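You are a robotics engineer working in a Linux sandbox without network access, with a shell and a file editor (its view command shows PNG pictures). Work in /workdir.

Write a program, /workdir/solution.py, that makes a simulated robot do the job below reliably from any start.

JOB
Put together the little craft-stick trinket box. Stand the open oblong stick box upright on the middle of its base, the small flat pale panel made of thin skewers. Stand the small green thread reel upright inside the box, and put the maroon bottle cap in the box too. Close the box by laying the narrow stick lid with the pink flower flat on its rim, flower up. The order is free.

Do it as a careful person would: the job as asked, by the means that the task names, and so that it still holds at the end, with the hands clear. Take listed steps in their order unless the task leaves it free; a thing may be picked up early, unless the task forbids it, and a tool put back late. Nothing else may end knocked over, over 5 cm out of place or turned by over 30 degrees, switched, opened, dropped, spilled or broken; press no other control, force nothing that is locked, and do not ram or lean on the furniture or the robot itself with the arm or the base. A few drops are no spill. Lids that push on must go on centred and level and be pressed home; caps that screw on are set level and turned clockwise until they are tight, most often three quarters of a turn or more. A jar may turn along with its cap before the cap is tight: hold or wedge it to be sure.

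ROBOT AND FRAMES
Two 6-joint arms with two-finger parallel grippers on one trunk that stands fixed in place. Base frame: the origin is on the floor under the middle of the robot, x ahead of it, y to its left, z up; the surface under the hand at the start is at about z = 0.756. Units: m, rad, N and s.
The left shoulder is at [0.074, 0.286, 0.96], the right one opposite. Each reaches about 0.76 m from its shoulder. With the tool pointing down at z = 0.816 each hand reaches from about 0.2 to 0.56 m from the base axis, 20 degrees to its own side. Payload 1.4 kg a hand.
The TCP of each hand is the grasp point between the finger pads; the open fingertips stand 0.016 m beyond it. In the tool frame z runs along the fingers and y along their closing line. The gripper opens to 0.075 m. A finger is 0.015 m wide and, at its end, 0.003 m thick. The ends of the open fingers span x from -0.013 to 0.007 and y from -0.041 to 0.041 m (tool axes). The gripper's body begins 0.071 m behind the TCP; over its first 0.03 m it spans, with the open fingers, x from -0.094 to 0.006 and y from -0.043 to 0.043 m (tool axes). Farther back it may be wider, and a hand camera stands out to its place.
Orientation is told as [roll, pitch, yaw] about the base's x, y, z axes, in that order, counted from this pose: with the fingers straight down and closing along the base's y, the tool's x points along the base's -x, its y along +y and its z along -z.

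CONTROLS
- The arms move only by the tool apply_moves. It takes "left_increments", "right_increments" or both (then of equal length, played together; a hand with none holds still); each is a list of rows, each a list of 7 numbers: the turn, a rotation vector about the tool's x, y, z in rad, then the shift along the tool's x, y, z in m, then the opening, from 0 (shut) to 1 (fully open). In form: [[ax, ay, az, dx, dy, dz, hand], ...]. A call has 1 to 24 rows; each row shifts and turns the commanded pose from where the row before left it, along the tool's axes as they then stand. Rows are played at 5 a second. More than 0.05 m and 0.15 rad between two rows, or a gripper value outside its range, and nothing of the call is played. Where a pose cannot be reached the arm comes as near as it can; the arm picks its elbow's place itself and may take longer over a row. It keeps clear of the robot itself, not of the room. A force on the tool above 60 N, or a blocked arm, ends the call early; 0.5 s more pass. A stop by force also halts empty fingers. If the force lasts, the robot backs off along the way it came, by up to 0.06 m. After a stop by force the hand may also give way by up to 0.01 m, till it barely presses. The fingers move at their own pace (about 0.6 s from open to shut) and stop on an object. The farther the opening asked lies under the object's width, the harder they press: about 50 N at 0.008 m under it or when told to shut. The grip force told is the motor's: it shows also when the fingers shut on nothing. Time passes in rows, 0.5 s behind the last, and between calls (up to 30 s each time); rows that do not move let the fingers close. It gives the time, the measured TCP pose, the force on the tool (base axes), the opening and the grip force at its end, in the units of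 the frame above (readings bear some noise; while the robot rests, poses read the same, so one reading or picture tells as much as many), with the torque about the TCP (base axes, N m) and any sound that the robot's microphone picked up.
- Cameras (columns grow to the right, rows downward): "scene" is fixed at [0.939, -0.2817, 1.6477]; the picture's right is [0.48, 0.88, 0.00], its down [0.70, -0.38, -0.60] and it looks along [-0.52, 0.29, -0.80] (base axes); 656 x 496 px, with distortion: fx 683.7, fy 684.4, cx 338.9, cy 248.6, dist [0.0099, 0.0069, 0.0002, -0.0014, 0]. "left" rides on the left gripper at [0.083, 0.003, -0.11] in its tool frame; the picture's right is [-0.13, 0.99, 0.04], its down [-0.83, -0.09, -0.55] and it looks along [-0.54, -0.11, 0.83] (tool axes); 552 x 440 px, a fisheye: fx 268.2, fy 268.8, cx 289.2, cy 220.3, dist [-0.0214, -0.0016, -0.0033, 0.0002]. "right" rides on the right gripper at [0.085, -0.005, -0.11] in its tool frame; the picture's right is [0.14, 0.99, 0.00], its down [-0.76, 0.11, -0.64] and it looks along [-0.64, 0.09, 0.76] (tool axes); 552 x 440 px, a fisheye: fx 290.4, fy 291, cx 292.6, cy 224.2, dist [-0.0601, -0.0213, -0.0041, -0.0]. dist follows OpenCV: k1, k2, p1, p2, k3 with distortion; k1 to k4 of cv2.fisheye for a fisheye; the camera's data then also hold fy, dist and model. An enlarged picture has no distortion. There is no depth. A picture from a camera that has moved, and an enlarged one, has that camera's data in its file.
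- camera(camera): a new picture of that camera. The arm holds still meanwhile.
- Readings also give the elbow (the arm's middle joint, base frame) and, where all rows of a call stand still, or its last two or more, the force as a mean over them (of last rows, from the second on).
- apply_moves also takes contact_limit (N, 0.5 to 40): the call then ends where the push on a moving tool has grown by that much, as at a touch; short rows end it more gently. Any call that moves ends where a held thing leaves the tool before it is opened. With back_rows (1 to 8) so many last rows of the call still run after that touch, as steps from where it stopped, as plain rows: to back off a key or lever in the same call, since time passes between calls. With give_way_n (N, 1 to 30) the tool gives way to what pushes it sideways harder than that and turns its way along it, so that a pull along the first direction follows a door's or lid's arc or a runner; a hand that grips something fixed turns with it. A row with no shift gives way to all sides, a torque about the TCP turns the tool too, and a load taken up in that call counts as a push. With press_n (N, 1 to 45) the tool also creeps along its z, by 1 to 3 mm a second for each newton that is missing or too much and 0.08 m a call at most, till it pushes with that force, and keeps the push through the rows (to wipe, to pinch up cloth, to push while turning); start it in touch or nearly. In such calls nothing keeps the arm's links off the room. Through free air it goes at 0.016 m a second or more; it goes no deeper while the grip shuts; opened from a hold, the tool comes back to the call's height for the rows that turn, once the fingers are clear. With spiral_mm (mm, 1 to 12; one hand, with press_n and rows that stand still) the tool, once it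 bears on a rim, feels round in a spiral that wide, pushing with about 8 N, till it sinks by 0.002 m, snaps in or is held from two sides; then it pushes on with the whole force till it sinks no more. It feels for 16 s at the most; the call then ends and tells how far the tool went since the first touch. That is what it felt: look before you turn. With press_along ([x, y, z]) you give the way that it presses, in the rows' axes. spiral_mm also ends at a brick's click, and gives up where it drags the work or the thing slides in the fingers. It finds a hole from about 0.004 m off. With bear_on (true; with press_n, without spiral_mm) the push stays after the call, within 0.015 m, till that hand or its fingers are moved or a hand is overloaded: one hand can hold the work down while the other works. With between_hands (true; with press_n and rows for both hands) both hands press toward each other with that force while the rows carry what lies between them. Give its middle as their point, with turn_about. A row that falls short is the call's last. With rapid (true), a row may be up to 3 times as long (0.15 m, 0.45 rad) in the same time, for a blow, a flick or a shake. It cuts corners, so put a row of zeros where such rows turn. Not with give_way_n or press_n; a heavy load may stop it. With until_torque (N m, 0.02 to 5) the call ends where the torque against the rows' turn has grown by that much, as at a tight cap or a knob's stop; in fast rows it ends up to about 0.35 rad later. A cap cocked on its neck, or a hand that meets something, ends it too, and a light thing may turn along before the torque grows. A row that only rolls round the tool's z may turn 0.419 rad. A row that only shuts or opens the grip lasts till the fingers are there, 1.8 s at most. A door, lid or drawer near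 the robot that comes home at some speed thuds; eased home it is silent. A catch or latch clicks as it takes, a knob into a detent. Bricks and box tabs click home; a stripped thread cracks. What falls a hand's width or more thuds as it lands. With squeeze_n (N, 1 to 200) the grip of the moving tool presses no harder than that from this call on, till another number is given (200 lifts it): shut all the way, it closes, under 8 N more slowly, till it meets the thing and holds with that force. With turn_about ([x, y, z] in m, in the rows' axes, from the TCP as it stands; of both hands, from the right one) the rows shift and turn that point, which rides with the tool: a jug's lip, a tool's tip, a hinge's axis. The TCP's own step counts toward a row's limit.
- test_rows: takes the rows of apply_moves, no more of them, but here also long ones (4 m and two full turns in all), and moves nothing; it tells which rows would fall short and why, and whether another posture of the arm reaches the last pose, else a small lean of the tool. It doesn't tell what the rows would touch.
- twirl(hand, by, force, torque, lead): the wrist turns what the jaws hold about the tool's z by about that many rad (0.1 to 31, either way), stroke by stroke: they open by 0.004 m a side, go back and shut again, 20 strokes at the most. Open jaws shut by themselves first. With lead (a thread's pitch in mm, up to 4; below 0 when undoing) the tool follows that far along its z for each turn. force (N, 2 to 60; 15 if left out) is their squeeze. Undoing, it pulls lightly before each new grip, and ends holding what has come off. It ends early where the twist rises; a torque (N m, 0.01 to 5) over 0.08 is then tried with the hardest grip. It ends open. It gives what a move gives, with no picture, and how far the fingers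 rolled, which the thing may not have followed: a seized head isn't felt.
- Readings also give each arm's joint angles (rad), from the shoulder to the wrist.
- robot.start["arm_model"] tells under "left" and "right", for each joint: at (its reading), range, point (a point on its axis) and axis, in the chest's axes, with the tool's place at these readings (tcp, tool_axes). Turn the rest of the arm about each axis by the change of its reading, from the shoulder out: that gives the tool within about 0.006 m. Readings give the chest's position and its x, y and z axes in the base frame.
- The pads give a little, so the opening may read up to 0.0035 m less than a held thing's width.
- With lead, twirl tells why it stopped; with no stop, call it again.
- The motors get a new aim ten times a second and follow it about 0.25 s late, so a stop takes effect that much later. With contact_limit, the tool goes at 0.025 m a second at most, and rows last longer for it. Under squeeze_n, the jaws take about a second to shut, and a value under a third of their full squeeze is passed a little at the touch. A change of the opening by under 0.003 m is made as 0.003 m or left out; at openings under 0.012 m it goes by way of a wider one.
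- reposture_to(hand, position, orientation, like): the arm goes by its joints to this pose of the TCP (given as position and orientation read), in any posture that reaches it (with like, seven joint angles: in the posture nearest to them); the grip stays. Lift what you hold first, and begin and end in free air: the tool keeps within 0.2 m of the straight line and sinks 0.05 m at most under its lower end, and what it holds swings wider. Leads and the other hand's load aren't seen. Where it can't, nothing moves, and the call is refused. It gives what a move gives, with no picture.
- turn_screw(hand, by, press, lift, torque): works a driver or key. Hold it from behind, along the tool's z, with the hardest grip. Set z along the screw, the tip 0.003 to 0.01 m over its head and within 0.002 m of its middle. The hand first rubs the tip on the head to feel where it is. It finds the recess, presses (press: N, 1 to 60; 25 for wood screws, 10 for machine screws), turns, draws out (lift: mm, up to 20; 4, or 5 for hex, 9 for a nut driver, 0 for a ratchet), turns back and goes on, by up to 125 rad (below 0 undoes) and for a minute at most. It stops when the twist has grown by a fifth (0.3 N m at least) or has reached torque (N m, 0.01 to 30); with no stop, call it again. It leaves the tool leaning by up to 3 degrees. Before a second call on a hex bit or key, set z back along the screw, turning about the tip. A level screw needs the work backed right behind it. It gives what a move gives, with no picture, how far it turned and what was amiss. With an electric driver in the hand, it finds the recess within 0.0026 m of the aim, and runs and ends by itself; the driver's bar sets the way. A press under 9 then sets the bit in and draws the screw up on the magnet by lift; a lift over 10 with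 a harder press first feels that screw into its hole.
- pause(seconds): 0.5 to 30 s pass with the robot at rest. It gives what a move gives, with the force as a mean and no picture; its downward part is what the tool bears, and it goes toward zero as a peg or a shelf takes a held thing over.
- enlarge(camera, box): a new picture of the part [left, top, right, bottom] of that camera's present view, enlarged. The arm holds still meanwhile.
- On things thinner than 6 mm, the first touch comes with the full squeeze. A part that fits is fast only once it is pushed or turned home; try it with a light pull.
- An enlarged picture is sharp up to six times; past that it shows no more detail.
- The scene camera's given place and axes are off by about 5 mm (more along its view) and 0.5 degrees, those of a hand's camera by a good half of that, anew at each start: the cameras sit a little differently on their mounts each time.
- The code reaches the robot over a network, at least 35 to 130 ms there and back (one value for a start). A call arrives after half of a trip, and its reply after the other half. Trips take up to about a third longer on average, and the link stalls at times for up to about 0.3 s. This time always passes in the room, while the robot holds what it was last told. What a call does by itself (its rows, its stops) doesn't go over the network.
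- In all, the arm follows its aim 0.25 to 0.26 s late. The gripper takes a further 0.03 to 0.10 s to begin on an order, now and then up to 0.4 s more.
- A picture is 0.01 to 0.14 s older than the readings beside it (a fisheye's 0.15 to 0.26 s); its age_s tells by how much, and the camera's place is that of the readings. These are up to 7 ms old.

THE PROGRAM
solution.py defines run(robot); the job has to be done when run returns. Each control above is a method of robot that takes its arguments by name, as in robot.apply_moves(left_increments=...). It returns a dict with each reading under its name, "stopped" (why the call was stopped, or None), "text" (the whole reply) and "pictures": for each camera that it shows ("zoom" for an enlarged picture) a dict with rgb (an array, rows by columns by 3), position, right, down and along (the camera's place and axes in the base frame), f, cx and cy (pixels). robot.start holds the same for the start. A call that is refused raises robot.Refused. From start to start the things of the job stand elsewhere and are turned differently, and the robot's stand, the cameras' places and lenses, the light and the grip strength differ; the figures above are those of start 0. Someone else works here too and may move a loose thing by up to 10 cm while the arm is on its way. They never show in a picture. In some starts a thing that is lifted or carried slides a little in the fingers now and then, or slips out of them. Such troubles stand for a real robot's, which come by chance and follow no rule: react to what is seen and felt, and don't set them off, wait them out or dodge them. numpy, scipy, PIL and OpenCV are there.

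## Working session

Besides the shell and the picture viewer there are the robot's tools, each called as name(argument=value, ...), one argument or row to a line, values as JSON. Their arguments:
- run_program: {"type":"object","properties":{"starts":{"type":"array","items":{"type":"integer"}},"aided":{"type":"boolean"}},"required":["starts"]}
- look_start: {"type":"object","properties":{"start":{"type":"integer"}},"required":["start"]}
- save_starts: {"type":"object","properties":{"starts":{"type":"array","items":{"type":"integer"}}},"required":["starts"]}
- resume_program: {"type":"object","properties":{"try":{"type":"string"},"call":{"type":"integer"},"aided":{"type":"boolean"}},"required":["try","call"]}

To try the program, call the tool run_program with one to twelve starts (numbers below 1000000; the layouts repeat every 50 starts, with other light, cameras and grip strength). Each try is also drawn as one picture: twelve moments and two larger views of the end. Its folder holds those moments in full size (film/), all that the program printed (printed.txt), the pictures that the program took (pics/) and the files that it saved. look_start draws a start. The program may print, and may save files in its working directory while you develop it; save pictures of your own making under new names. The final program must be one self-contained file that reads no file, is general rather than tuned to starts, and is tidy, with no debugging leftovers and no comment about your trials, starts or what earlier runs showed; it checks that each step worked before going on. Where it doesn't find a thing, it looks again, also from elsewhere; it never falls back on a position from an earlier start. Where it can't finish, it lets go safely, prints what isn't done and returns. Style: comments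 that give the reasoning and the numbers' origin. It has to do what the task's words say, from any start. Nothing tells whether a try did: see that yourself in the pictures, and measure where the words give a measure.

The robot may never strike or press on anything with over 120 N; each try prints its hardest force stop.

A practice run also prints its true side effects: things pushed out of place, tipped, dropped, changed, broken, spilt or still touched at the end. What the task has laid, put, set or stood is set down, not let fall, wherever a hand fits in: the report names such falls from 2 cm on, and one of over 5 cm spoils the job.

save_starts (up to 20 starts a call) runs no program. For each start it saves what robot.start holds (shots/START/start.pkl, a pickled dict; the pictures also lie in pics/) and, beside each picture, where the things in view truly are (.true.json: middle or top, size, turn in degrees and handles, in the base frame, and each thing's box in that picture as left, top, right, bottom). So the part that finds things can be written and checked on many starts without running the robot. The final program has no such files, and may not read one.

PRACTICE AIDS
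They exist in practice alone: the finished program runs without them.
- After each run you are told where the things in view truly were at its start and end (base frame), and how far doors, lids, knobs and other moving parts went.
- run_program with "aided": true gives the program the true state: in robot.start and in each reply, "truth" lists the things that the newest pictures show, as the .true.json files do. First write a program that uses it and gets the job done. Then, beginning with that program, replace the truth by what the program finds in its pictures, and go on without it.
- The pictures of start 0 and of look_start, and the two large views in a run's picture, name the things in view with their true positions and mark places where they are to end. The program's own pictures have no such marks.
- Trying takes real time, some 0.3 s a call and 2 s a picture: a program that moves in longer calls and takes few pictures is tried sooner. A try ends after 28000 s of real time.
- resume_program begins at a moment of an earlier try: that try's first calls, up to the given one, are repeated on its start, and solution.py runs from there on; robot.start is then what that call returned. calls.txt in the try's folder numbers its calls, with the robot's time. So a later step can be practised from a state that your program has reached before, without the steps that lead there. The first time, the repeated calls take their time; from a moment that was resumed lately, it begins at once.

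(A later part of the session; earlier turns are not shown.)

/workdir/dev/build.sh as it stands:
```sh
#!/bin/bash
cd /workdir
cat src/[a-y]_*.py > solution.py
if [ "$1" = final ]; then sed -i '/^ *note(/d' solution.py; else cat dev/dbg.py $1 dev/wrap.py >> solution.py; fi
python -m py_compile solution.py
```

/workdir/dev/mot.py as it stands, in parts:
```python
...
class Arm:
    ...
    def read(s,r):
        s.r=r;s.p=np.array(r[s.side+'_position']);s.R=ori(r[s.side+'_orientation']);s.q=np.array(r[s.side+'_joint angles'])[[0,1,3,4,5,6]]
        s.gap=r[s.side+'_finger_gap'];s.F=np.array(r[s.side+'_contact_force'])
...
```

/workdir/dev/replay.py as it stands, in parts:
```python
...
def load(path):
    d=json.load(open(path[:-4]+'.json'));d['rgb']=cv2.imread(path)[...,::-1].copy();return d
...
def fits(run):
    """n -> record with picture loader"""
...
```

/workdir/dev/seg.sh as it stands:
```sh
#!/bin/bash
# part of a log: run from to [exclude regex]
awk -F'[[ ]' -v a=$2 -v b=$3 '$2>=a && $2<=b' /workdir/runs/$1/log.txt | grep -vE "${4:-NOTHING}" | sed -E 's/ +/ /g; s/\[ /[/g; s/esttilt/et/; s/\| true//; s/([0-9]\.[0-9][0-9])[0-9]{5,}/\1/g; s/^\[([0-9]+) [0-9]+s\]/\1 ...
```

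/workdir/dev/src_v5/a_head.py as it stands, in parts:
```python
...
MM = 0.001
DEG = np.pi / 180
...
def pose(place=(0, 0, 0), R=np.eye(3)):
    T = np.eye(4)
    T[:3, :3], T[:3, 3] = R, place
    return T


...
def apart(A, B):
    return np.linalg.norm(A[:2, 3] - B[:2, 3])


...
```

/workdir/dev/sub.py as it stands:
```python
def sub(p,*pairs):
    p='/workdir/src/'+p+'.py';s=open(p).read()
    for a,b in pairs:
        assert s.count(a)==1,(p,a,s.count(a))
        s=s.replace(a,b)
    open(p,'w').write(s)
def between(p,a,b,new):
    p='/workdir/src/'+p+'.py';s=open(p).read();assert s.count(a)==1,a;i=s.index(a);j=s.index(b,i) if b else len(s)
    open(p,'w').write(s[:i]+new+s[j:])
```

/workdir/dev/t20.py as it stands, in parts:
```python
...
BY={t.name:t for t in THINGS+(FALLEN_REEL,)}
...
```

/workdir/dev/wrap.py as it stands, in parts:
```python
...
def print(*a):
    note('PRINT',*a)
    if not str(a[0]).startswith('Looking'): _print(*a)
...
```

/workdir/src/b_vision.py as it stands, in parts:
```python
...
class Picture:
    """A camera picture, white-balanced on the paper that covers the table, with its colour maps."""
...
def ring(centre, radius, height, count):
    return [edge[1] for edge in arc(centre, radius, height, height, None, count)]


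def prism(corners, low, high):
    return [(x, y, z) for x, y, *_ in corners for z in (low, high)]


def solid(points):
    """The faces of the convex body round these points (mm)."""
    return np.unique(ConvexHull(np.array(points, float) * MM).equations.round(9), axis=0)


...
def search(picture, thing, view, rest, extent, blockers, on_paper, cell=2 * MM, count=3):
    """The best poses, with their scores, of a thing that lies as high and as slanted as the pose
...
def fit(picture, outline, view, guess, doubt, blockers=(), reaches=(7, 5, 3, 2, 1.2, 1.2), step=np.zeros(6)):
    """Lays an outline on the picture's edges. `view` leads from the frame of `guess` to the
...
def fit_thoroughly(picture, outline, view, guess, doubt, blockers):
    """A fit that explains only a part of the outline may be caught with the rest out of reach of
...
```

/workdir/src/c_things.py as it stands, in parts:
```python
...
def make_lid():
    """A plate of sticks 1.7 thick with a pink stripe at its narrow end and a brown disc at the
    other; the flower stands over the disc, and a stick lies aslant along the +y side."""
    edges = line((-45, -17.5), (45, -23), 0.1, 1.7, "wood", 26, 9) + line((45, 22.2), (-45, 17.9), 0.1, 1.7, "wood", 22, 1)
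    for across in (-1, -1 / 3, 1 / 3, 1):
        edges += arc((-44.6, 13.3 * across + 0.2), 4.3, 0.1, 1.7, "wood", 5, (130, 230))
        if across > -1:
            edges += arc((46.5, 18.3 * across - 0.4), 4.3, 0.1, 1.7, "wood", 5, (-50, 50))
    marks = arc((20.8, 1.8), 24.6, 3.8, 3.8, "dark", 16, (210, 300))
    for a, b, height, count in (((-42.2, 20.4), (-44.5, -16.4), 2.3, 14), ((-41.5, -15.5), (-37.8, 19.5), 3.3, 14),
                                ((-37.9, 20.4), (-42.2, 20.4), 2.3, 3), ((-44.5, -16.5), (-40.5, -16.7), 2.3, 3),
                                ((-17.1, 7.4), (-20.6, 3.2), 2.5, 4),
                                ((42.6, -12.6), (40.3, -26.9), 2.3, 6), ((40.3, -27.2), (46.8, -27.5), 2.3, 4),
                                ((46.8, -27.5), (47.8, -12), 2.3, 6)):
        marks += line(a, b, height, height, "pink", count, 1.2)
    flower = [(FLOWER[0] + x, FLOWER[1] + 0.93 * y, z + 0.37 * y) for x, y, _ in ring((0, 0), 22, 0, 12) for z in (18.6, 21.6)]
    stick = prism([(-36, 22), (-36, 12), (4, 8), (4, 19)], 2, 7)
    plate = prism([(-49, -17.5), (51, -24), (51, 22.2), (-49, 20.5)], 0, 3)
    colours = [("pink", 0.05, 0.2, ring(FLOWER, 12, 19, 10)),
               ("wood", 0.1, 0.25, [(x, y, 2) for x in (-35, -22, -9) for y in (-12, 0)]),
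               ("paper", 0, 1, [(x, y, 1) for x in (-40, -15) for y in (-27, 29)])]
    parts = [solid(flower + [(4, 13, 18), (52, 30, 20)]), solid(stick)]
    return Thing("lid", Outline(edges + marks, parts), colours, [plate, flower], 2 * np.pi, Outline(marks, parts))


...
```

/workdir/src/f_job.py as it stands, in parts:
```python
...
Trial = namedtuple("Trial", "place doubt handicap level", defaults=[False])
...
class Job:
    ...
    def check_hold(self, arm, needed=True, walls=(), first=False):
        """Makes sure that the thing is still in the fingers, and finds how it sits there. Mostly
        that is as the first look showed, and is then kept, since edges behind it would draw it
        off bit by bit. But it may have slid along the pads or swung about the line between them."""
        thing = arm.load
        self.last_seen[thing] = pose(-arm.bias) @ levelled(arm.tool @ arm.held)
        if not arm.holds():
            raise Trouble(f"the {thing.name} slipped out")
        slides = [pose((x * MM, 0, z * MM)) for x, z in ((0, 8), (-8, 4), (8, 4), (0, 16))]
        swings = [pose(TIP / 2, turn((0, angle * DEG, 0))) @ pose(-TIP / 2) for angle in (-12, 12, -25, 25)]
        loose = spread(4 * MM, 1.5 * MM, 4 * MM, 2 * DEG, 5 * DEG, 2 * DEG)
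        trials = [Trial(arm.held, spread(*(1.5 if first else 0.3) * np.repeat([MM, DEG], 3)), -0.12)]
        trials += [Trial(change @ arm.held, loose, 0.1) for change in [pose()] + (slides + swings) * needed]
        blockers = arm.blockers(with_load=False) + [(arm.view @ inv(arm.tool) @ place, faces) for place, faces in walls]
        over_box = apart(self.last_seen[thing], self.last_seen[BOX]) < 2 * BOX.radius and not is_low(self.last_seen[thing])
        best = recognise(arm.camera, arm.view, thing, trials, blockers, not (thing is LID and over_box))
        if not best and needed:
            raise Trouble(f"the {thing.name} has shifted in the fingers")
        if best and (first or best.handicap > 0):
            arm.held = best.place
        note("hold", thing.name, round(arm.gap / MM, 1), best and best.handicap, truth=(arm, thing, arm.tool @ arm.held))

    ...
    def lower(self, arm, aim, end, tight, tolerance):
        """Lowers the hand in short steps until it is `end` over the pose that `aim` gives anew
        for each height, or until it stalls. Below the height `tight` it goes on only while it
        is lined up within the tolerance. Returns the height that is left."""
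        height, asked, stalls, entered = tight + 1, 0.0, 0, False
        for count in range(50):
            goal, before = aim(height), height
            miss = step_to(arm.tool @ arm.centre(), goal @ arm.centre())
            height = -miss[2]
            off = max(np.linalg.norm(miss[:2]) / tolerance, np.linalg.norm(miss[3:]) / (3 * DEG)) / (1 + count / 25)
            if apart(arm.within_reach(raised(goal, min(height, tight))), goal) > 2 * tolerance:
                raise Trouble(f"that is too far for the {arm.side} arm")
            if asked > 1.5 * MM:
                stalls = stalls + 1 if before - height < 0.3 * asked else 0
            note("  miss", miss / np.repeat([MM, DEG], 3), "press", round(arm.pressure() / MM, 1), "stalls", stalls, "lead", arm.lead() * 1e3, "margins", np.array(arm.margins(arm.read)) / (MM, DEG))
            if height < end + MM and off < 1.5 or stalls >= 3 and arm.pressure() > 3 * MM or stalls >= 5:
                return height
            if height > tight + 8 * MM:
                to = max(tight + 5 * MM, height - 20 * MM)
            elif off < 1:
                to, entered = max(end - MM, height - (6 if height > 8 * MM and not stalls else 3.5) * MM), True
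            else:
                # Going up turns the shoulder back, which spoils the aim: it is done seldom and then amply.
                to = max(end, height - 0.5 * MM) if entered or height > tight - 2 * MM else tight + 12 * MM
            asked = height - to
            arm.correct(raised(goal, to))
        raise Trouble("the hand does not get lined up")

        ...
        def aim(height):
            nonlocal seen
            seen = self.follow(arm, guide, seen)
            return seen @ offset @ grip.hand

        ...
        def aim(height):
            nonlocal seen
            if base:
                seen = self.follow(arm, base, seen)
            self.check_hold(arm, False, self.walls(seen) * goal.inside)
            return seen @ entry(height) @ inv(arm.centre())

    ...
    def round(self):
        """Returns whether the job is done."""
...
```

```bash
cd /workdir && dev/seg.sh 031_start21 316 374 "fit |survey|search|look" 120 | cut -c1-105 | head -42; dev/seg.sh 031_start25 456 486 "fit |survey|search" 120 | cut -c1-110 | tail -14;  dev/seg.sh 031_start25 530 622 "fit |search|miss|survey (reel|cap)" 120 | cut -c1-110 | tail -42
```

```text
317 hold lid 35.7 -0.12  [506.3 -87.1 834. ] yaw 168 tilt 2 err [-3.7 1.5 6. ] et 1.8
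319 hold lid 35.7 -0.12  [506.3 -87.1 834. ] yaw 168 tilt 2 err [-3.7 1.5 6. ] et 1.8
319 miss [-1. 3. -15.6 0.3 0.1 0.4] press -1.5 stalls 0 lead [6.5 14.6 -14. 12.4 2.8 1.9] margins [49.2 2
322 hold lid 35.7 -0.12  [505.3 -84.1 834. ] yaw 169 tilt 2 err [-2.6 1.4 6.2] et 1.5
322 miss [-1.2 0.1 -16.2 0.5 0.2 0.1] press 0.0 stalls 0 lead [5.4 9.7 -5. 8. -1.3 -5.1] margins [48.2 26
325 hold lid 35.7 -0.12  [504.3 -84.1 828. ] yaw 169 tilt 3 err [-3.5 1.3 6.4] et 2.2
325 miss [0.5 0.3 -10.9 0.8 -0.5 -0.1] press -0.0 stalls 0 lead [5.9 9.9 -3.4 5.1 1.5 -8.8] margins [47.9
328 hold lid 35.7 -0.12  [506.3 -83.1 822. ] yaw 169 tilt 3 err [-3.5 1.1 6.7] et 2.2
328 miss [-1.3 -0.2 -5.6 0.8 -0.5 -0.1] press -0.0 stalls 0 lead [6.5 9.8 -1.5 -1.2 1.6 -7.1] margins [47
331 hold lid 35.7 -0.12  [506.3 -83.1 821. ] yaw 169 tilt 3 err [-3.5 1.7 6.5] et 2.1
331 miss [-1.8 -0.4 -3.7 1. -0.5 -0.2] press 0.0 stalls 0 lead [4.1 13.1 1.7 -0.3 -2.8 1.4] margins [47.3
334 hold lid 35.7 -0.12  [506.3 -83.1 821. ] yaw 168 tilt 3 err [-3.6 1.6 6.1] et 2.2
334 miss [-2.3 -0.8 -3.7 0.9 -0.5 0.8] press 0.0 stalls 0 lead [6.4 13.2 0. 5.3 -0.8 8.5] margins [47.5 2
337 hold lid 35.7 -0.12  [506.3 -83.1 821. ] yaw 168 tilt 3 err [-3.7 1.7 6.4] et 2.1
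337 miss [-2.1 -0.7 -3.7 1.1 -0.5 0.2] press 0.0 stalls 0 lead [5.6 13. 1.4 11.2 -3.4 -3.5] margins [47.3
340 hold lid 35.7 -0.12  [505.3 -84.1 820. ] yaw 168 tilt 3 err [-4.4 1.6 7.1] et 2.5
340 miss [-2.2 -0.5 -3.8 1.3 -0.9 -0.2] press 0.0 stalls 0 lead [6.4 12.7 1.6 10.1 -3.3 -2.2] margins [47
343 hold lid 35.7 -0.12  [504.3 -84.1 820. ] yaw 168 tilt 3 err [-4.1 1.1 7.4] et 2.7
343 miss [-2.4 -0.4 -3.9 1.4 -1. -0.2] press 0.0 stalls 0 lead [7.4 12.7 3.2 11. -3.5 6. ] margins [47.1 
346 hold lid 35.7 -0.12  [504.3 -84.1 820. ] yaw 168 tilt 3 err [-4.7 0.7 7.2] et 2.8
346 miss [-2.6 -0.4 -3.9 1.4 -1.2 -0.2] press 0.0 stalls 0 lead [8.9 11.8 4.4 13.7 -2.6 10.2] margins [47
349 hold lid 35.7 -0.12  [503.3 -84.1 820. ] yaw 168 tilt 3 err [-4.5 1.6 7.3] et 2.8
349 miss [-2.7 -0.9 -3.8 1.5 -1.2 -0.1] press 0.0 stalls 0 lead [6.3 12.5 3.2 20.2 -5.6 10.2] margins [47
352 hold lid 35.7 -0.12  [501.4 -85.1 820. ] yaw 167 tilt 4 err [-4.3 1.7 7.3] et 3.2
352 miss [-3. -0.8 -4. 1.7 -1.5 -0.3] press 0.0 stalls 0 lead [7. 12.5 4.2 17.1 -4.9 12.9] margins [47. 2
355 hold lid 35.7 -0.12  [499.4 -85.2 819. ] yaw 166 tilt 4 err [-4.8 1.2 8.2] et 3.7
355 miss [-3.4 -1.3 -3.9 1.9 -2. -0.1] press 0.7 stalls 0 lead [5.9 10.1 8.8 12.5 -6.1 5.5] margins [46.5
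358 hold lid 35.7 -0.12  [498.4 -85.2 819. ] yaw 166 tilt 4 err [-5. 1.8 8.1] et 3.8
358 miss [-3.6 -1.5 -3.8 2. -2.2 -0.2] press 0.6 stalls 0 lead [4.3 10. 8.8 20.2 -6.6 8. ] margins [46.5 
361 hold lid 35.7 -0.12  [496.4 -86.2 821. ] yaw 166 tilt 2 err [-3.3 2.4 6.9] et 1.1
361 miss [-2.2 -0.3 -3.4 0.5 0.8 0.4] press 2.6 stalls 0 lead [4.1 -16.9 21.7 -8.8 -10.6 3.8] margins [61
364 hold lid 35.7 -0.12  [496.4 -86.2 821. ] yaw 166 tilt 1 err [-3.6 2.7 6.2] et 1.0
364 miss [-2.3 -0.3 -2.8 0.4 1.1 -0.1] press 0.6 stalls 1 lead [5.2 -8.4 8.3 7.3 -10.5 -7.4] margins [64.
367 hold lid 35.7 -0.12  [496.4 -85.2 821. ] yaw 166 tilt 1 err [-3.1 2. 5.9] et 1.1
367 miss [-2.6 -0.6 -2.5 0.2 1.4 -0. ] press 1.8 stalls 2 lead [6.6 -5. 12.6 6.2 -10.8 -7.3] margins [65.
370 hold lid 35.7 -0.12  [495.4 -86.2 821. ] yaw 166 tilt 1 err [-3.7 2.3 5.8] et 0.9
370 miss [-2. -0.1 -2.7 0.5 1.2 -0.2] press 1.2 stalls 2 lead [6.5 -3.5 10.3 10.1 -12.7 -6.7] margins [65
373 hold lid 35.7 -0.12  [496.4 -85.2 821. ] yaw 166 tilt 1 err [-3.6 2.4 5.9] et 1.1
373 miss [-2.3 -0.6 -2.7 0.2 1.5 0.1] press 4.0 stalls 3 lead [8. -2.9 21.5 -7.6 -10.8 5.5] margins [65.7
373 at seat [-2.3 -0.6 -2.7 0.2 1.5 0.1]  [496.4 -85.2 821. ] yaw 166 tilt 1 err [-3.6 2.4 5.9] et 1.1
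374 opened 47.6 of 47.7
472 look lid [83. 0.8]  [384.6 -281.1 769. ] yaw -37 tilt 0 err [0.5 1.2 4.7] et 0.0
472 miss [1.3 0.5 -24.7 -0.4 -1.3 -0.2] press 0.0 stalls 0 lead [1.1 7.3 2.1 -3.7 -1.6 1.1] margins [293.1 75.
474 look lid [83.7 0.8]  [384.6 -281.1 769. ] yaw -37 tilt 0 err [0. 1.8 4.6] et 0.0
474 miss [-1. 0.5 -19.4 -0.5 -1.3 -0.5] press 0.0 stalls 0 lead [-0.1 10.6 0. 0.5 -5.6 0.6] margins [293.5 73.
476 look lid [83.7 0.8]  [384.6 -281.1 769. ] yaw -37 tilt 0 err [0.3 2. 4.5] et 0.0
476 miss [-1.1 0. -14.3 -0.7 -1.8 -0.6] press 0.0 stalls 0 lead [0.8 9.6 2.7 0.8 -1.6 3.3] margins [292.9 72.8
478 look lid [85. 0.9]  [384.6 -281.1 769. ] yaw -37 tilt 0 err [0.6 2.8 4.7] et 0.0
478 miss [0.5 0.2 -8.1 -0.6 -0.3 -0.6] press -0.1 stalls 0 lead [-2. 11.4 5.7 -6.6 -4.1 0.9] margins [302.8 67
480 look lid [86.3 0.9]  [384.6 -281.1 769. ] yaw -37 tilt 0 err [0.1 3.2 4.4] et 0.0
480 miss [-0.5 0.3 -2.1 -0.6 -0.2 -0.7] press 0.0 stalls 0 lead [-3.2 10.3 0.7 4.4 -4.9 0. ] margins [303.9 65
482 look lid [85.6 0.9]  [384.6 -281.1 769. ] yaw -37 tilt 0 err [0.6 2.7 4.2] et 0.0
482 miss [0.7 -0.1 1. -0.9 -0.3 -0.9] press -0.0 stalls 0 lead [0. 10.9 -0.6 2.8 -0.6 9.3] margins [304.2 65.4
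484 gap 30.09 expected 36.0
485 PRINT Looking again, since the fingers did not get the lid.
554 look box [91.5 1.4]  [603.8 -72.6 776. ] yaw -16 tilt 0 err [-3.3 6.9 4.7] et 0.0
554 bias right [8.3 6.7 13.7] shift [-3.9 4.4 -0.8] False
554 seat cost 1.3 [0. 0. 43.8] 0
556 hold lid 39.1 -0.12  [608.6 -78.8 831. ] yaw -14 tilt 1 err [-9.3 13.6 10.1] et 1.4
557 look box [47. 2.]  [603.8 -72.6 776. ] yaw -16 tilt 0 err [-3.4 7.9 5.6] et 0.0
558 hold lid 39.1 -0.12  [608.6 -78.8 831. ] yaw -14 tilt 1 err [-9.3 13.6 10.1] et 1.4
560 look box [42.7 2.2]  [603.8 -72.6 776. ] yaw -16 tilt 0 err [-3.5 8. 5.8] et 0.0
561 hold lid 39.1 -0.12  [614.6 -75.8 830. ] yaw -14 tilt 0 err [-9.4 13.2 9.5] et 0.6
563 look box [45.1 2.1]  [603.8 -72.6 776. ] yaw -16 tilt 0 err [-3.3 8.1 5.9] et 0.0
564 hold lid 39.1 -0.12  [611.6 -77.8 829. ] yaw -14 tilt 0 err [-9.1 14.3 9.8] et 0.8
566 look box [42.7 2.2]  [603.8 -72.6 776. ] yaw -16 tilt 0 err [-5.2 7.5 5. ] et 0.0
567 hold lid 39.1 -0.12  [607.5 -78.8 825. ] yaw -15 tilt 1 err [-8.5 14.3 10.7] et 1.5
569 look box [38.4 2.2]  [603.8 -72.6 776. ] yaw -16 tilt 0 err [-3.6 8.1 5.5] et 0.0
570 hold lid 39.1 -0.12  [608.5 -78.8 825. ] yaw -15 tilt 1 err [-9.4 14.3 10.1] et 1.5
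572 look box [32.9 2.3]  [603.8 -72.6 776. ] yaw -16 tilt 0 err [-3.1 8.5 5.6] et 0.0
573 hold lid 39.1 -0.12  [611.5 -76.8 821. ] yaw -15 tilt 1 err [-9. 13.5 10.3] et 1.1
575 look box [38.4 2.3]  [603.8 -72.6 776. ] yaw -16 tilt 0 err [-4.2 8.1 5.4] et 0.0
576 hold lid 39.1 -0.12  [611.5 -76.8 821. ] yaw -15 tilt 1 err [-8.8 13.8 9.5] et 0.9
578 look box [32.3 2.3]  [603.8 -72.6 776. ] yaw -16 tilt 0 err [-4.3 8.3 4.9] et 0.0
579 hold lid 39.1 -0.12  [610.5 -77.8 821. ] yaw -15 tilt 1 err [-9.1 14.5 8.8] et 1.0
581 look box [32.3 2.3]  [603.8 -72.6 776. ] yaw -16 tilt 0 err [-4.3 8.4 5.2] et 0.0
582 hold lid 39.1 -0.12  [610.5 -77.8 821. ] yaw -15 tilt 1 err [-9. 14.3 9.2] et 1.0
584 look box [32.3 2.3]  [603.8 -72.6 776. ] yaw -16 tilt 0 err [-4.2 8.3 5.1] et 0.0
585 hold lid 39.1 -0.12  [610.5 -77.8 821. ] yaw -15 tilt 1 err [-9. 14.3 9.2] et 1.0
587 look box [32.9 2.3]  [603.8 -72.6 776. ] yaw -16 tilt 0 err [-4.1 8.3 5.3] et 0.0
588 hold lid 38.9 -0.12  [610.5 -76.8 821. ] yaw -15 tilt 1 err [-8.9 13.2 9.3] et 1.0
590 look box [29.3 2.4]  [603.8 -72.6 776. ] yaw -17 tilt 0 err [-3.7 8.3 5. ] et 0.0
591 hold lid 39.1 -0.12  [608.5 -77.8 821. ] yaw -16 tilt 1 err [-9.3 13.4 9.1] et 1.6
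593 look box [32.9 2.3]  [603.8 -72.6 776. ] yaw -17 tilt 0 err [-4. 7.8 4.8] et 0.0
594 hold lid 39.1 -0.12  [610.5 -76.8 821. ] yaw -15 tilt 1 err [-8.7 13.1 9.1] et 1.3
596 look box [36.6 2.3]  [603.8 -72.6 776. ] yaw -17 tilt 0 err [-4.3 8.1 5.1] et 0.0
597 hold lid 38.9 -0.12  [611.5 -76.8 821. ] yaw -15 tilt 1 err [-9.3 13.6 9.5] et 1.1
599 look box [32.3 2.3]  [603.8 -72.6 776. ] yaw -17 tilt 0 err [-4.1 8.6 5.1] et 0.0
600 hold lid 39.1 -0.12  [609.5 -76.8 821. ] yaw -15 tilt 1 err [-8.7 13.5 9.3] et 1.4
602 look box [32.3 2.3]  [603.8 -72.6 776. ] yaw -17 tilt 0 err [-3.8 8. 4.9] et 0.0
603 hold lid 38.9 -0.12  [610.5 -76.8 821. ] yaw -15 tilt 1 err [-9.2 13. 9. ] et 1.4
603 at seat [-1.4 -0.9 -5.3 0.9 0.2 0.8]  [610.5 -76.8 821. ] yaw -15 tilt 1 err [-9.2 13. 9. ] et 1.4
604 opened 50.99 of 50.9
621 survey panel  [603.1 -73.4 769. ] yaw -17 tilt 0 err [-12. -0.3 -9. ] et 0.0
621 survey box  [603.8 -70.6 776. ] yaw -16 tilt 0 err [-11.4 -0.2 -9. ] et 0.0
621 survey lid  [610.5 -75.8 821. ] yaw -15 tilt 0 err [-12. 1.3 -10.2] et 0.0
621 MOVE lid to box right lean 40 gap 0.056 cost 13.8 [24.8 2.9 24.8]
```

```bash
cd /workdir && grep -h "expected 36" runs/0[23]*/log.txt | awk '{printf "%.0f\n",$4}' | sort -n | uniq -c | tr '\n' ';'; echo; dev/seg.sh 031_start25 509 550 "survey|search" 120 | cut -c1-100 | grep -v "fit lid 0.1" | head -50
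```

```text
      1 0;      1 1;      1 30;      6 35;     14 36;     26 37;
509 fit cap 0 0.19 [-1.4 -0.2 0. 0. -0. 0. ] #343
509 fit cap 0.15 0.78 [-2.6 0.1 -0.9 -1.9 -2.2 0. ] #344
509 look cap [65. 2.2]  [582. -69. 785.] yaw -22 tilt 0 err [-1. 5.8 5.2] et 0.0
509 inside cap [-19. -3.3 8.9] 0 true [-21.9 -2.5 9. ]
509 MOVE lid to box right lean 35 gap 0.058 cost 6.6 [-11.5 0. 17.1]
512 fit lid 0 0.69 [0.3 1.3 0.2 0.4 0. -0.1] #346
513 fit lid 0 0.18 [1. 0.8 -2.8 0.5 1.4 4.5] #347
514 fit lid 0 0.27 [-0.9 -1.7 -0.5 -0.1 0.1 2. ] #348
514 fit lid 0 0.7 [4.2 -4.7 0.3 0.4 0. -0.1] #349
514 look lid [44.4 1.8]  [394.1 -286.5 769. ] yaw -24 tilt 0 err [0.2 4.9 5.6] et 0.0
514 bias right [12.1 2.3 14.6] shift [4.2 -4.7 0.3] False
517 fit lid 0 0.73 [-0.2 0. -0.1 0.4 0.2 0. ] #351
517 look lid [46.4 1.8]  [394.1 -286.5 769. ] yaw -24 tilt 0 err [-0. 4.9 5.4] et 0.0
517 miss [4.7 -4.1 -70.8 0.1 0.4 0.2] press 0.3 stalls 0 lead [-5.9 -4.9 -1.4 9.5 2.3 0.7] margins [
519 fit lid 0 0.72 [0.3 0.1 -0.4 0.3 0.2 0.2] #353
519 look lid [79.1 1.2]  [394.1 -286.5 769. ] yaw -24 tilt 0 err [0.5 4.6 5.2] et 0.0
519 miss [1.8 -0.9 -50.9 0.8 -0.8 0.9] press -0.5 stalls 0 lead [-7.1 16. -10.4 -0.1 3.1 -9.2] margi
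521 fit lid 0 0.71 [0.3 0. -0.4 0.1 -0.1 -0.1] #355
521 look lid [83.7 1.2]  [394.1 -286.5 769. ] yaw -24 tilt 0 err [0.7 4.5 4.8] et 0.0
521 miss [0. 0.9 -39.7 1.2 -1.6 0.9] press -1.8 stalls 0 lead [-3.4 13.5 -12.4 3.4 3.2 -6.4] margins
523 fit lid 0 0.71 [0.1 0.2 -0.1 0. 0. 0. ] #357
523 look lid [83.7 1.2]  [394.1 -286.5 769. ] yaw -24 tilt 0 err [0.8 4.7 4.7] et 0.0
523 miss [-3.2 -2. -35.2 -0. 0.2 -0. ] press 0.0 stalls 0 lead [-8.8 9.3 2.6 -0.4 -8. -9.3] margins 
525 fit lid 0 0.7 [-0.2 0. -0.2 0. 0.1 -0.1] #359
525 look lid [83. 1.2]  [394.1 -286.5 769. ] yaw -24 tilt 0 err [0.6 4.6 4.5] et 0.0
525 miss [-1.3 -0.3 -34.2 -0.2 -0.4 0.1] press 0.2 stalls 0 lead [-4. 9.2 2.9 8.6 -1.2 -9.8] margins
527 fit lid 0 0.72 [0.1 -0.3 -0. 0. -0.1 0.1] #361
527 look lid [83. 1.2]  [394.1 -286.5 769. ] yaw -24 tilt 0 err [0.6 4.3 4.5] et 0.0
527 miss [-0.6 -0. -28.2 -0. -0.9 0.1] press 0.0 stalls 0 lead [-2.9 10.6 -1.9 5.7 -0.5 -6.6] margin
529 fit lid 0 0.72 [0.9 0.6 -0.3 0. -0.2 -0.1] #363
529 look lid [83. 1.2]  [394.1 -286.5 769. ] yaw -24 tilt 0 err [1.4 4.9 4.2] et 0.0
529 miss [1.4 0.5 -21.9 0.3 -1.9 -0.1] press 0.0 stalls 0 lead [-4.7 8.8 -0.8 -0.3 -2.1 -5. ] margin
531 fit lid 0 0.71 [-0.2 0.3 0.1 0.1 0. -0.2] #365
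531 look lid [84.3 1.2]  [394.1 -286.5 769. ] yaw -24 tilt 0 err [1.2 5.1 4.2] et 0.0
531 miss [0.5 0.3 -15.6 0.2 -2.1 0.1] press 0.0 stalls 0 lead [-4.3 9.8 -1.2 -4.5 -1.3 4.6] margins 
533 fit lid 0 0.68 [-1.7 -0.2 -0.6 -0.6 0.5 0.1] #367
533 look lid [85. 1.2]  [394.1 -286.5 769. ] yaw -24 tilt 0 err [-0.3 5.1 3.7] et 0.0
533 miss [-3.8 -0.2 -11.4 -0.9 0.5 0.4] press 0.3 stalls 0 lead [-3.1 9.6 8.1 -8.6 -0.5 2.9] margins
535 fit lid 0 0.69 [0.8 0. 0.2 -0.3 0.2 0.1] #369
535 look lid [85. 1.3]  [394.1 -286.5 769. ] yaw -24 tilt 0 err [0.6 5.3 3.8] et 0.0
535 miss [2.5 0.4 -7.9 -0.9 -0.4 -0.1] press 0.6 stalls 0 lead [-3.4 8.5 -0.1 12.7 -1.9 -4.8] margin
537 fit lid 0 0.63 [1. -0.1 0.4 -0.2 -0.1 -0.1] #371
537 look lid [87.6 1.3]  [394.1 -286.5 769. ] yaw -24 tilt 0 err [1.5 5.2 4.2] et 0.0
537 miss [0.9 0.1 -3.7 -1. -0.1 -0.5] press 0.0 stalls 0 lead [-2.2 9.3 -0.9 -3. -0.4 -4.2] margins 
539 fit lid 0 0.6 [-0.7 0.5 -0.4 -0.1 0.1 0.1] #373
539 look lid [92.2 1.3]  [394.1 -286.5 769. ] yaw -24 tilt 0 err [0.8 5.7 3.8] et 0.0
539 miss [-1. -0.2 -0.1 -1.1 0. -0.4] press 0.0 stalls 0 lead [-4.2 7.7 -1.1 -0.3 -1.1 -7.8] margins
541 fit lid 0 0.62 [0.1 0. -0.3 -0.1 0.1 0.1] #375
541 look lid [92.2 1.3]  [394.1 -286.5 769. ] yaw -24 tilt 0 err [0.9 5.8 3.5] et 0.0
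541 miss [-1. -0.1 -0.1 -1.1 0.2 -0.4] press 2.3 stalls 1 lead [-4.7 21.2 -2.1 -4.6 -1.7 -6.3] margi
```

```bash
cd /workdir && dev/seg.sh 031_start25 542 558 "survey|search|miss" 120 | cut -c1-100 | head -50
```

```text
543 fit lid 0 0.62 [-0.2 -0.5 -0.4 0.1 -0. -0.1] #377
543 fit lid 0.12 0.63 [-0.1 -0.5 -0.4 0.1 -0. -0.1] #378
543 look lid [92.2 1.3]  [394.1 -286.5 769. ] yaw -24 tilt 0 err [0.8 5.2 3.1] et 0.0
545 fit lid 0 0.61 [0.1 0. -0.1 0. 0. 0. ] #379
545 fit lid 0.12 0.61 [0.1 0. -0.1 0. 0. 0. ] #380
545 look lid [92.2 1.3]  [394.1 -286.5 769. ] yaw -24 tilt 0 err [0.9 5.3 3. ] et 0.0
547 gap 39.1 expected 39.86
549 fit lid -0.12 0.52 [-3.2 -0.2 -1.4 -0.7 1.5 -0.7] #381
549 fit lid 0.1 0.66 [-6.9 -0.5 4.6 -0.8 0.5 -0.9] #382
549 fit lid 0.1 0.25 [-4.2 -0.6 -4.2 -0.4 -1.8 -1. ] #383
549 fit lid 0.1 0.64 [0.4 -0.5 1.9 -0.2 0.3 -0.9] #384
549 fit lid 0.1 0.18 [1.1 -1.3 -2.3 -1. 5.2 -0.4] #385
550 fit lid 0.1 0.12 [2.6 -3.3 -3.2 -0.2 2. -1. ] #386
550 fit lid 0.1 0.64 [-5.3 -0.1 4.9 -1.3 11.3 -1.2] #387
550 fit lid 0.1 0.48 [-2.5 -0.7 6.8 -0.8 -1.8 -0.9] #388
550 fit lid 0.1 0.06 [2.2 -0.8 -2.2 0.1 -10.4 0.2] #389
550 fit lid 0.1 0.1 [-2.8 -0.6 -1.3 -0.5 -5.2 -0.9] #390
550 hold lid 39.1 -0.12  [407.3 -288.6 786. ] yaw -21 tilt 0 err [-6.5 7.4 8.1] et 0.9
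550 seat cost 1.5 [0. 0. 43.8] 0
552 fit lid -0.12 0.62 [0.1 -0. 0. 0. -0. -0.1] #391
552 fit lid 0.1 0.68 [-1.8 -0.5 3. 0.2 -0.5 -0.7] #392
552 hold lid 39.1 -0.12  [611.6 -140.8 837. ] yaw -14 tilt 1 err [-8.3 12.3 9.8] et 1.4
554 fit box 0 0.93 [3. -1.2 -0.4 0.3 -0.2 -0.3] #394
554 look box [91.5 1.4]  [603.8 -72.6 776. ] yaw -16 tilt 0 err [-3.3 6.9 4.7] et 0.0
554 bias right [8.3 6.7 13.7] shift [-3.9 4.4 -0.8] False
554 seat cost 1.3 [0. 0. 43.8] 0
556 fit lid -0.12 0.64 [0.1 -0. 0. 0. -0. -0.1] #395
556 fit lid 0.1 0.64 [-1.8 -0.6 3.5 0.4 -0.3 -0.7] #396
556 hold lid 39.1 -0.12  [608.6 -78.8 831. ] yaw -14 tilt 1 err [-9.3 13.6 10.1] et 1.4
557 fit box 0 0.9 [-0.1 1. 0.8 -0.2 -0.8 0.1] #397
557 look box [47. 2.]  [603.8 -72.6 776. ] yaw -16 tilt 0 err [-3.4 7.9 5.6] et 0.0
558 fit lid -0.12 0.58 [0.1 -0. 0. 0. -0. -0.1] #398
558 fit lid 0.1 0.64 [-1.9 -0.6 3.5 0.4 -0.3 -0.6] #399
558 hold lid 39.1 -0.12  [608.6 -78.8 831. ] yaw -14 tilt 1 err [-9.3 13.6 10.1] et 1.4
```

```bash
cd /workdir && python - <<'EOF'
import cv2,numpy as np
ims=[cv2.imread(f'runs/031_start25/v{n}.jpg') for n in (379,381,382)]
print(ims[0].shape)
cv2.imwrite('dev/a.png',np.hstack([cv2.resize(i[int(i.shape[0]*.2):int(i.shape[0]*.8),int(i.shape[1]*.15):int(i.shape[1]*.85)],(640,550)) for i in ims]))
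EOF
```

```text
(552, 552, 3)
```

View /workdir/dev/a.png

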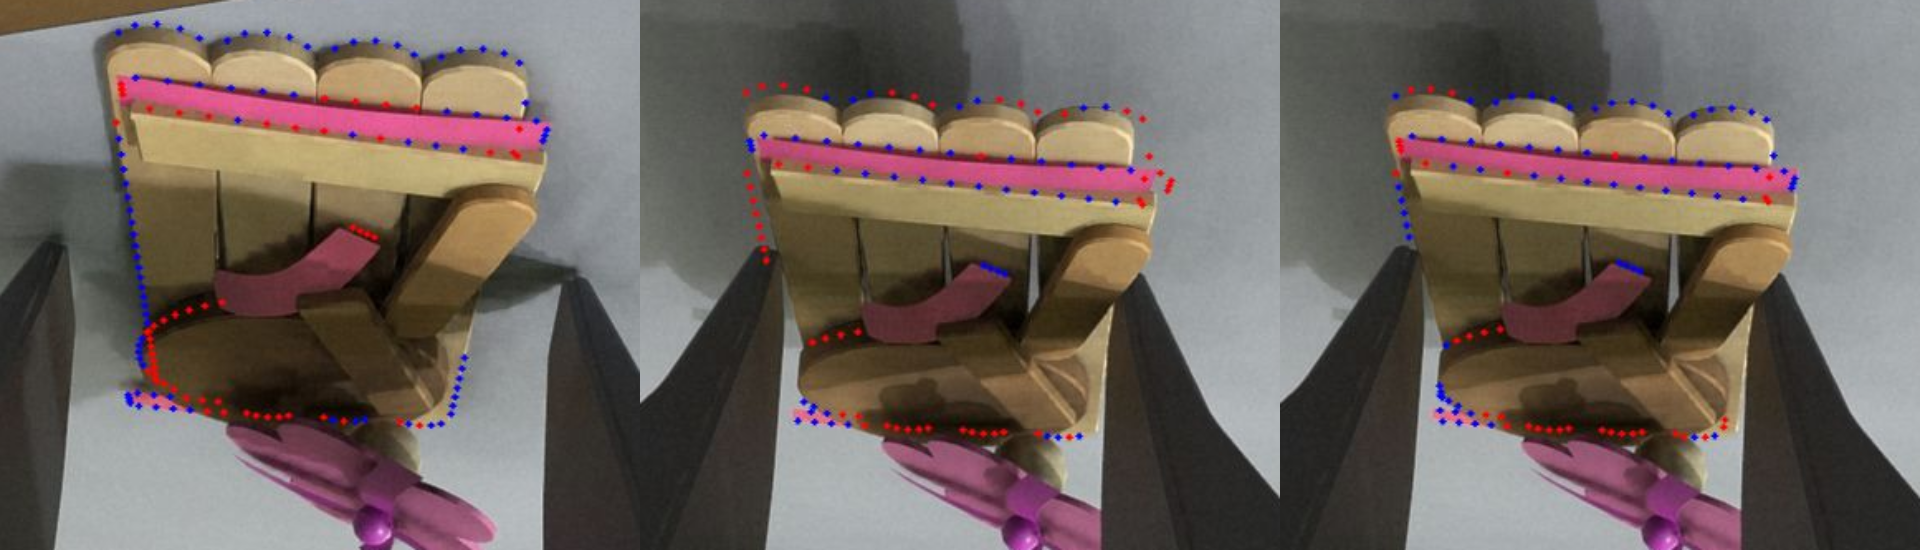

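```bash
cd /workdir && cat > /tmp/e.py <<'EOF'
exec(open('/workdir/dev/sub.py').read())
sub('c_things',('''solid(stick)]''','''solid(stick), solid(disc)]'''),
('''    plate = prism(''','''    disc = prism(ring((20.8, 1.8), 23.5, 0, 12), 2.5, 4.6)
    plate = prism('''))
sub('f_job',('''        trials += [Trial(change @ arm.held, loose, 0.1) for change in [pose()] + (slides + swings) * needed]
''','''        trials += [Trial(arm.held, loose, -0.04 if first else 0.1)]
        trials += [Trial(change @ arm.held, loose, 0.1) for change in slides + swings if needed]
'''),
('''        height, asked, stalls, entered = tight + 1, 0.0, 0, False
        for count in range(50):
            goal, before = aim(height), height
''','''        goal, height, asked, stalls, touches, entered = None, tight + 1, 0.0, 0, 0, False
        for count in range(50):
            last, goal, before = goal, aim(height), height
            if entered and height < 6 * MM:
                # So low, things may already touch. Going after what is being dragged along would
                # never end, so the aim stays where it is and the tolerance soon widens.
                goal, touches = pose((*last[:2, 3], goal[2, 3]), goal[:3, :3]), touches + 1
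'''),
('''            off = max(np.linalg.norm(miss[:2]) / tolerance, np.linalg.norm(miss[3:]) / (3 * DEG)) / (1 + count / 25)
''','''            off = max(np.linalg.norm(miss[:2]) / tolerance, np.linalg.norm(miss[3:]) / (3 * DEG))
            off /= 1 + count / 25 + max(touches - 1, 0) / 3
'''))
EOF
python /tmp/e.py; cat > /tmp/t.py <<'EOF'
__name__='x'
exec(open('/workdir/dev/t20.py').read())
for run,ns in (('031_start25',(346,353,379,381,382,391,392)),('029_start20',(372,376,311,388,392,394))):
  F=fits(run)
  for n in ns:
    r=F[n];name,view,guess,doubt,place=r['trial'];th=BY[name];pic=Picture(load(r['path']))
    o=th.marks if n in (372,376,388,392,394) and '029' in run else th.outline
    print(run,n,r['args'][3],round(fit(pic,o,view,guess,doubt,r['blockers'])[2],2),round(fit_thoroughly(pic,o,view,guess,doubt,r['blockers'])[2],2))
EOF
python /tmp/t.py; dev/seg.sh 031_start19 194 206 "survey|search|miss" 120 | cut -c1-110
```

```text
031_start25 346 0.69 0.7 0.7
031_start25 353 0.72 0.7 0.7
031_start25 379 0.61 0.67 0.67
031_start25 381 0.52 0.62 0.62
031_start25 382 0.66 0.74 0.74
031_start25 391 0.62 0.46 0.46
031_start25 392 0.68 0.69 0.69
029_start20 372 0.41 0.41 0.8
029_start20 376 0.66 0.66 0.66
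029_start20 311 0.66 0.72 0.72
029_start20 388 0.39 0.39 0.39
029_start20 392 0.46 0.46 0.67
029_start20 394 0.5 0.47 0.47
194 fit cap 0 0.94 [-0.5 -3.4 3.3 0.1 0. -0. ] #128
194 look cap [100. 0.8]  [522. 142. 773.] yaw 75 tilt 0 err [-1. -0.5 5. ] et 0.0
194 inside cap [-19.4 -2.5 12.3] 0 true [-20.6 -3.6 9. ]
194 fill plan: stay 3.9 move 1000.0
194 MOVE reel to box left lean 20 gap 0.048 cost 3.9 [-3.6 0. 30.4]
197 fit reel 0 1.0 [-0.3 2.6 -0.4 0.6 0. -0. ] #130
197 look reel [100. 2.2]  [400. 302. 757.] yaw -80 tilt 0 err [0.8 1.4 1.3] et 0.0
197 bias left [-6.3 4.1 -1.7] shift [1.8 3.8 -0.5] False
199 fit reel 0 1.0 [-0. 0.1 -0.2 0.1 0.1 -0. ] #131
199 look reel [100. 2.2]  [400. 302. 757.] yaw -80 tilt 0 err [0.9 1.4 1.1] et 0.0
201 fit reel 0 1.0 [-0.1 0.2 -0.4 0.1 0.1 -0. ] #132
201 look reel [100. 2.2]  [400. 302. 757.] yaw -80 tilt 0 err [0.8 1.5 0.7] et 0.0
203 fit reel 0 0.05 [0. -0.6 0. 0. 0. -0. ] #133
203 fit reel 0.12 0.08 [-3.3 -0.5 -0.5 -0. -0. -0. ] #134
205 fit reel 0 0.0 [0. 0. 0. 0. 0. 0.] #136
205 fit reel 0.15 0.0 [0. 0. 0. 0. 0. 0.] #137
205 PRINT Looking again, since the reel is no longer there.
```

```bash
cd /workdir && cat > /tmp/e.py <<'EOF'
exec(open('/workdir/dev/sub.py').read())
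sub('f_job',('if entered and height < 6 * MM:','if entered and height < 6 * MM and apart(goal, last) < 8 * MM:'))
EOF
python /tmp/e.py; dev/build.sh; cat > dev/endstate.py <<'EOF'
import sys,glob,re,numpy as np
# true end state from the last survey lines of aided logs
for d in sorted(glob.glob(f'/workdir/runs/{sys.argv[1]}*'),key=lambda s:int(s.split('start')[1])):
    T={};first={}
    for l in open(d+'/log.txt'):
        m=re.search(r'survey (\w+) \| true \[([^\]]*)\] yaw (-?\d+) tilt (\w+)',l)
        if m: T[m[1]]=(np.array(m[2].split(),float),float(m[3]),m[4]);first.setdefault(m[1],T[m[1]])
    def rel(a,b):
        v=T[a][0]-T[b][0];y=np.radians(T[b][1]);return f'{a}/{b} {v[0]*np.cos(y)+v[1]*np.sin(y):5.1f} {-v[0]*np.sin(y)+v[1]*np.cos(y):5.1f} z{v[2]:.0f} yaw{(T[a][1]-T[b][1]+90)%180-90:4.0f} t{T[a][2]}'
    try: print(d.split('start')[1],rel('box','panel'),'|',rel('lid','box'),'| panel moved',round(float(np.linalg.norm(T['panel'][0]-first['panel'][0]))))
    except KeyError as e: print(d,'missing',e)
EOF
python dev/endstate.py 031
```

```text
19 box/panel   3.6  -2.2 z7 yaw   1 t0 | lid/box  -3.0   5.8 z45 yaw   0 t0 | panel moved 0
20 box/panel   3.5  -0.6 z7 yaw   0 t0 | lid/box  -5.1   5.5 z45 yaw   1 t0 | panel moved 0
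21 box/panel   0.8   0.0 z7 yaw   2 t0 | lid/box  -1.9  -5.8 z45 yaw   0 t0 | panel moved 10
24 box/panel  -3.6  -0.4 z7 yaw   0 t0 | lid/box  -0.7  -5.0 z45 yaw   0 t0 | panel moved 4
25 box/panel  -1.1   1.5 z7 yaw  -6 t0 | lid/box  -1.9  -4.0 z45 yaw   1 t0 | panel moved 0
28 box/panel  -1.4  -1.6 z7 yaw   1 t0 | lid/box  -3.2   2.7 z46 yaw   1 t0 | panel moved 1
29 box/panel  -0.3   0.9 z7 yaw   0 t0 | lid/box  -0.5  -5.6 z45 yaw   1 t0 | panel moved 0
```

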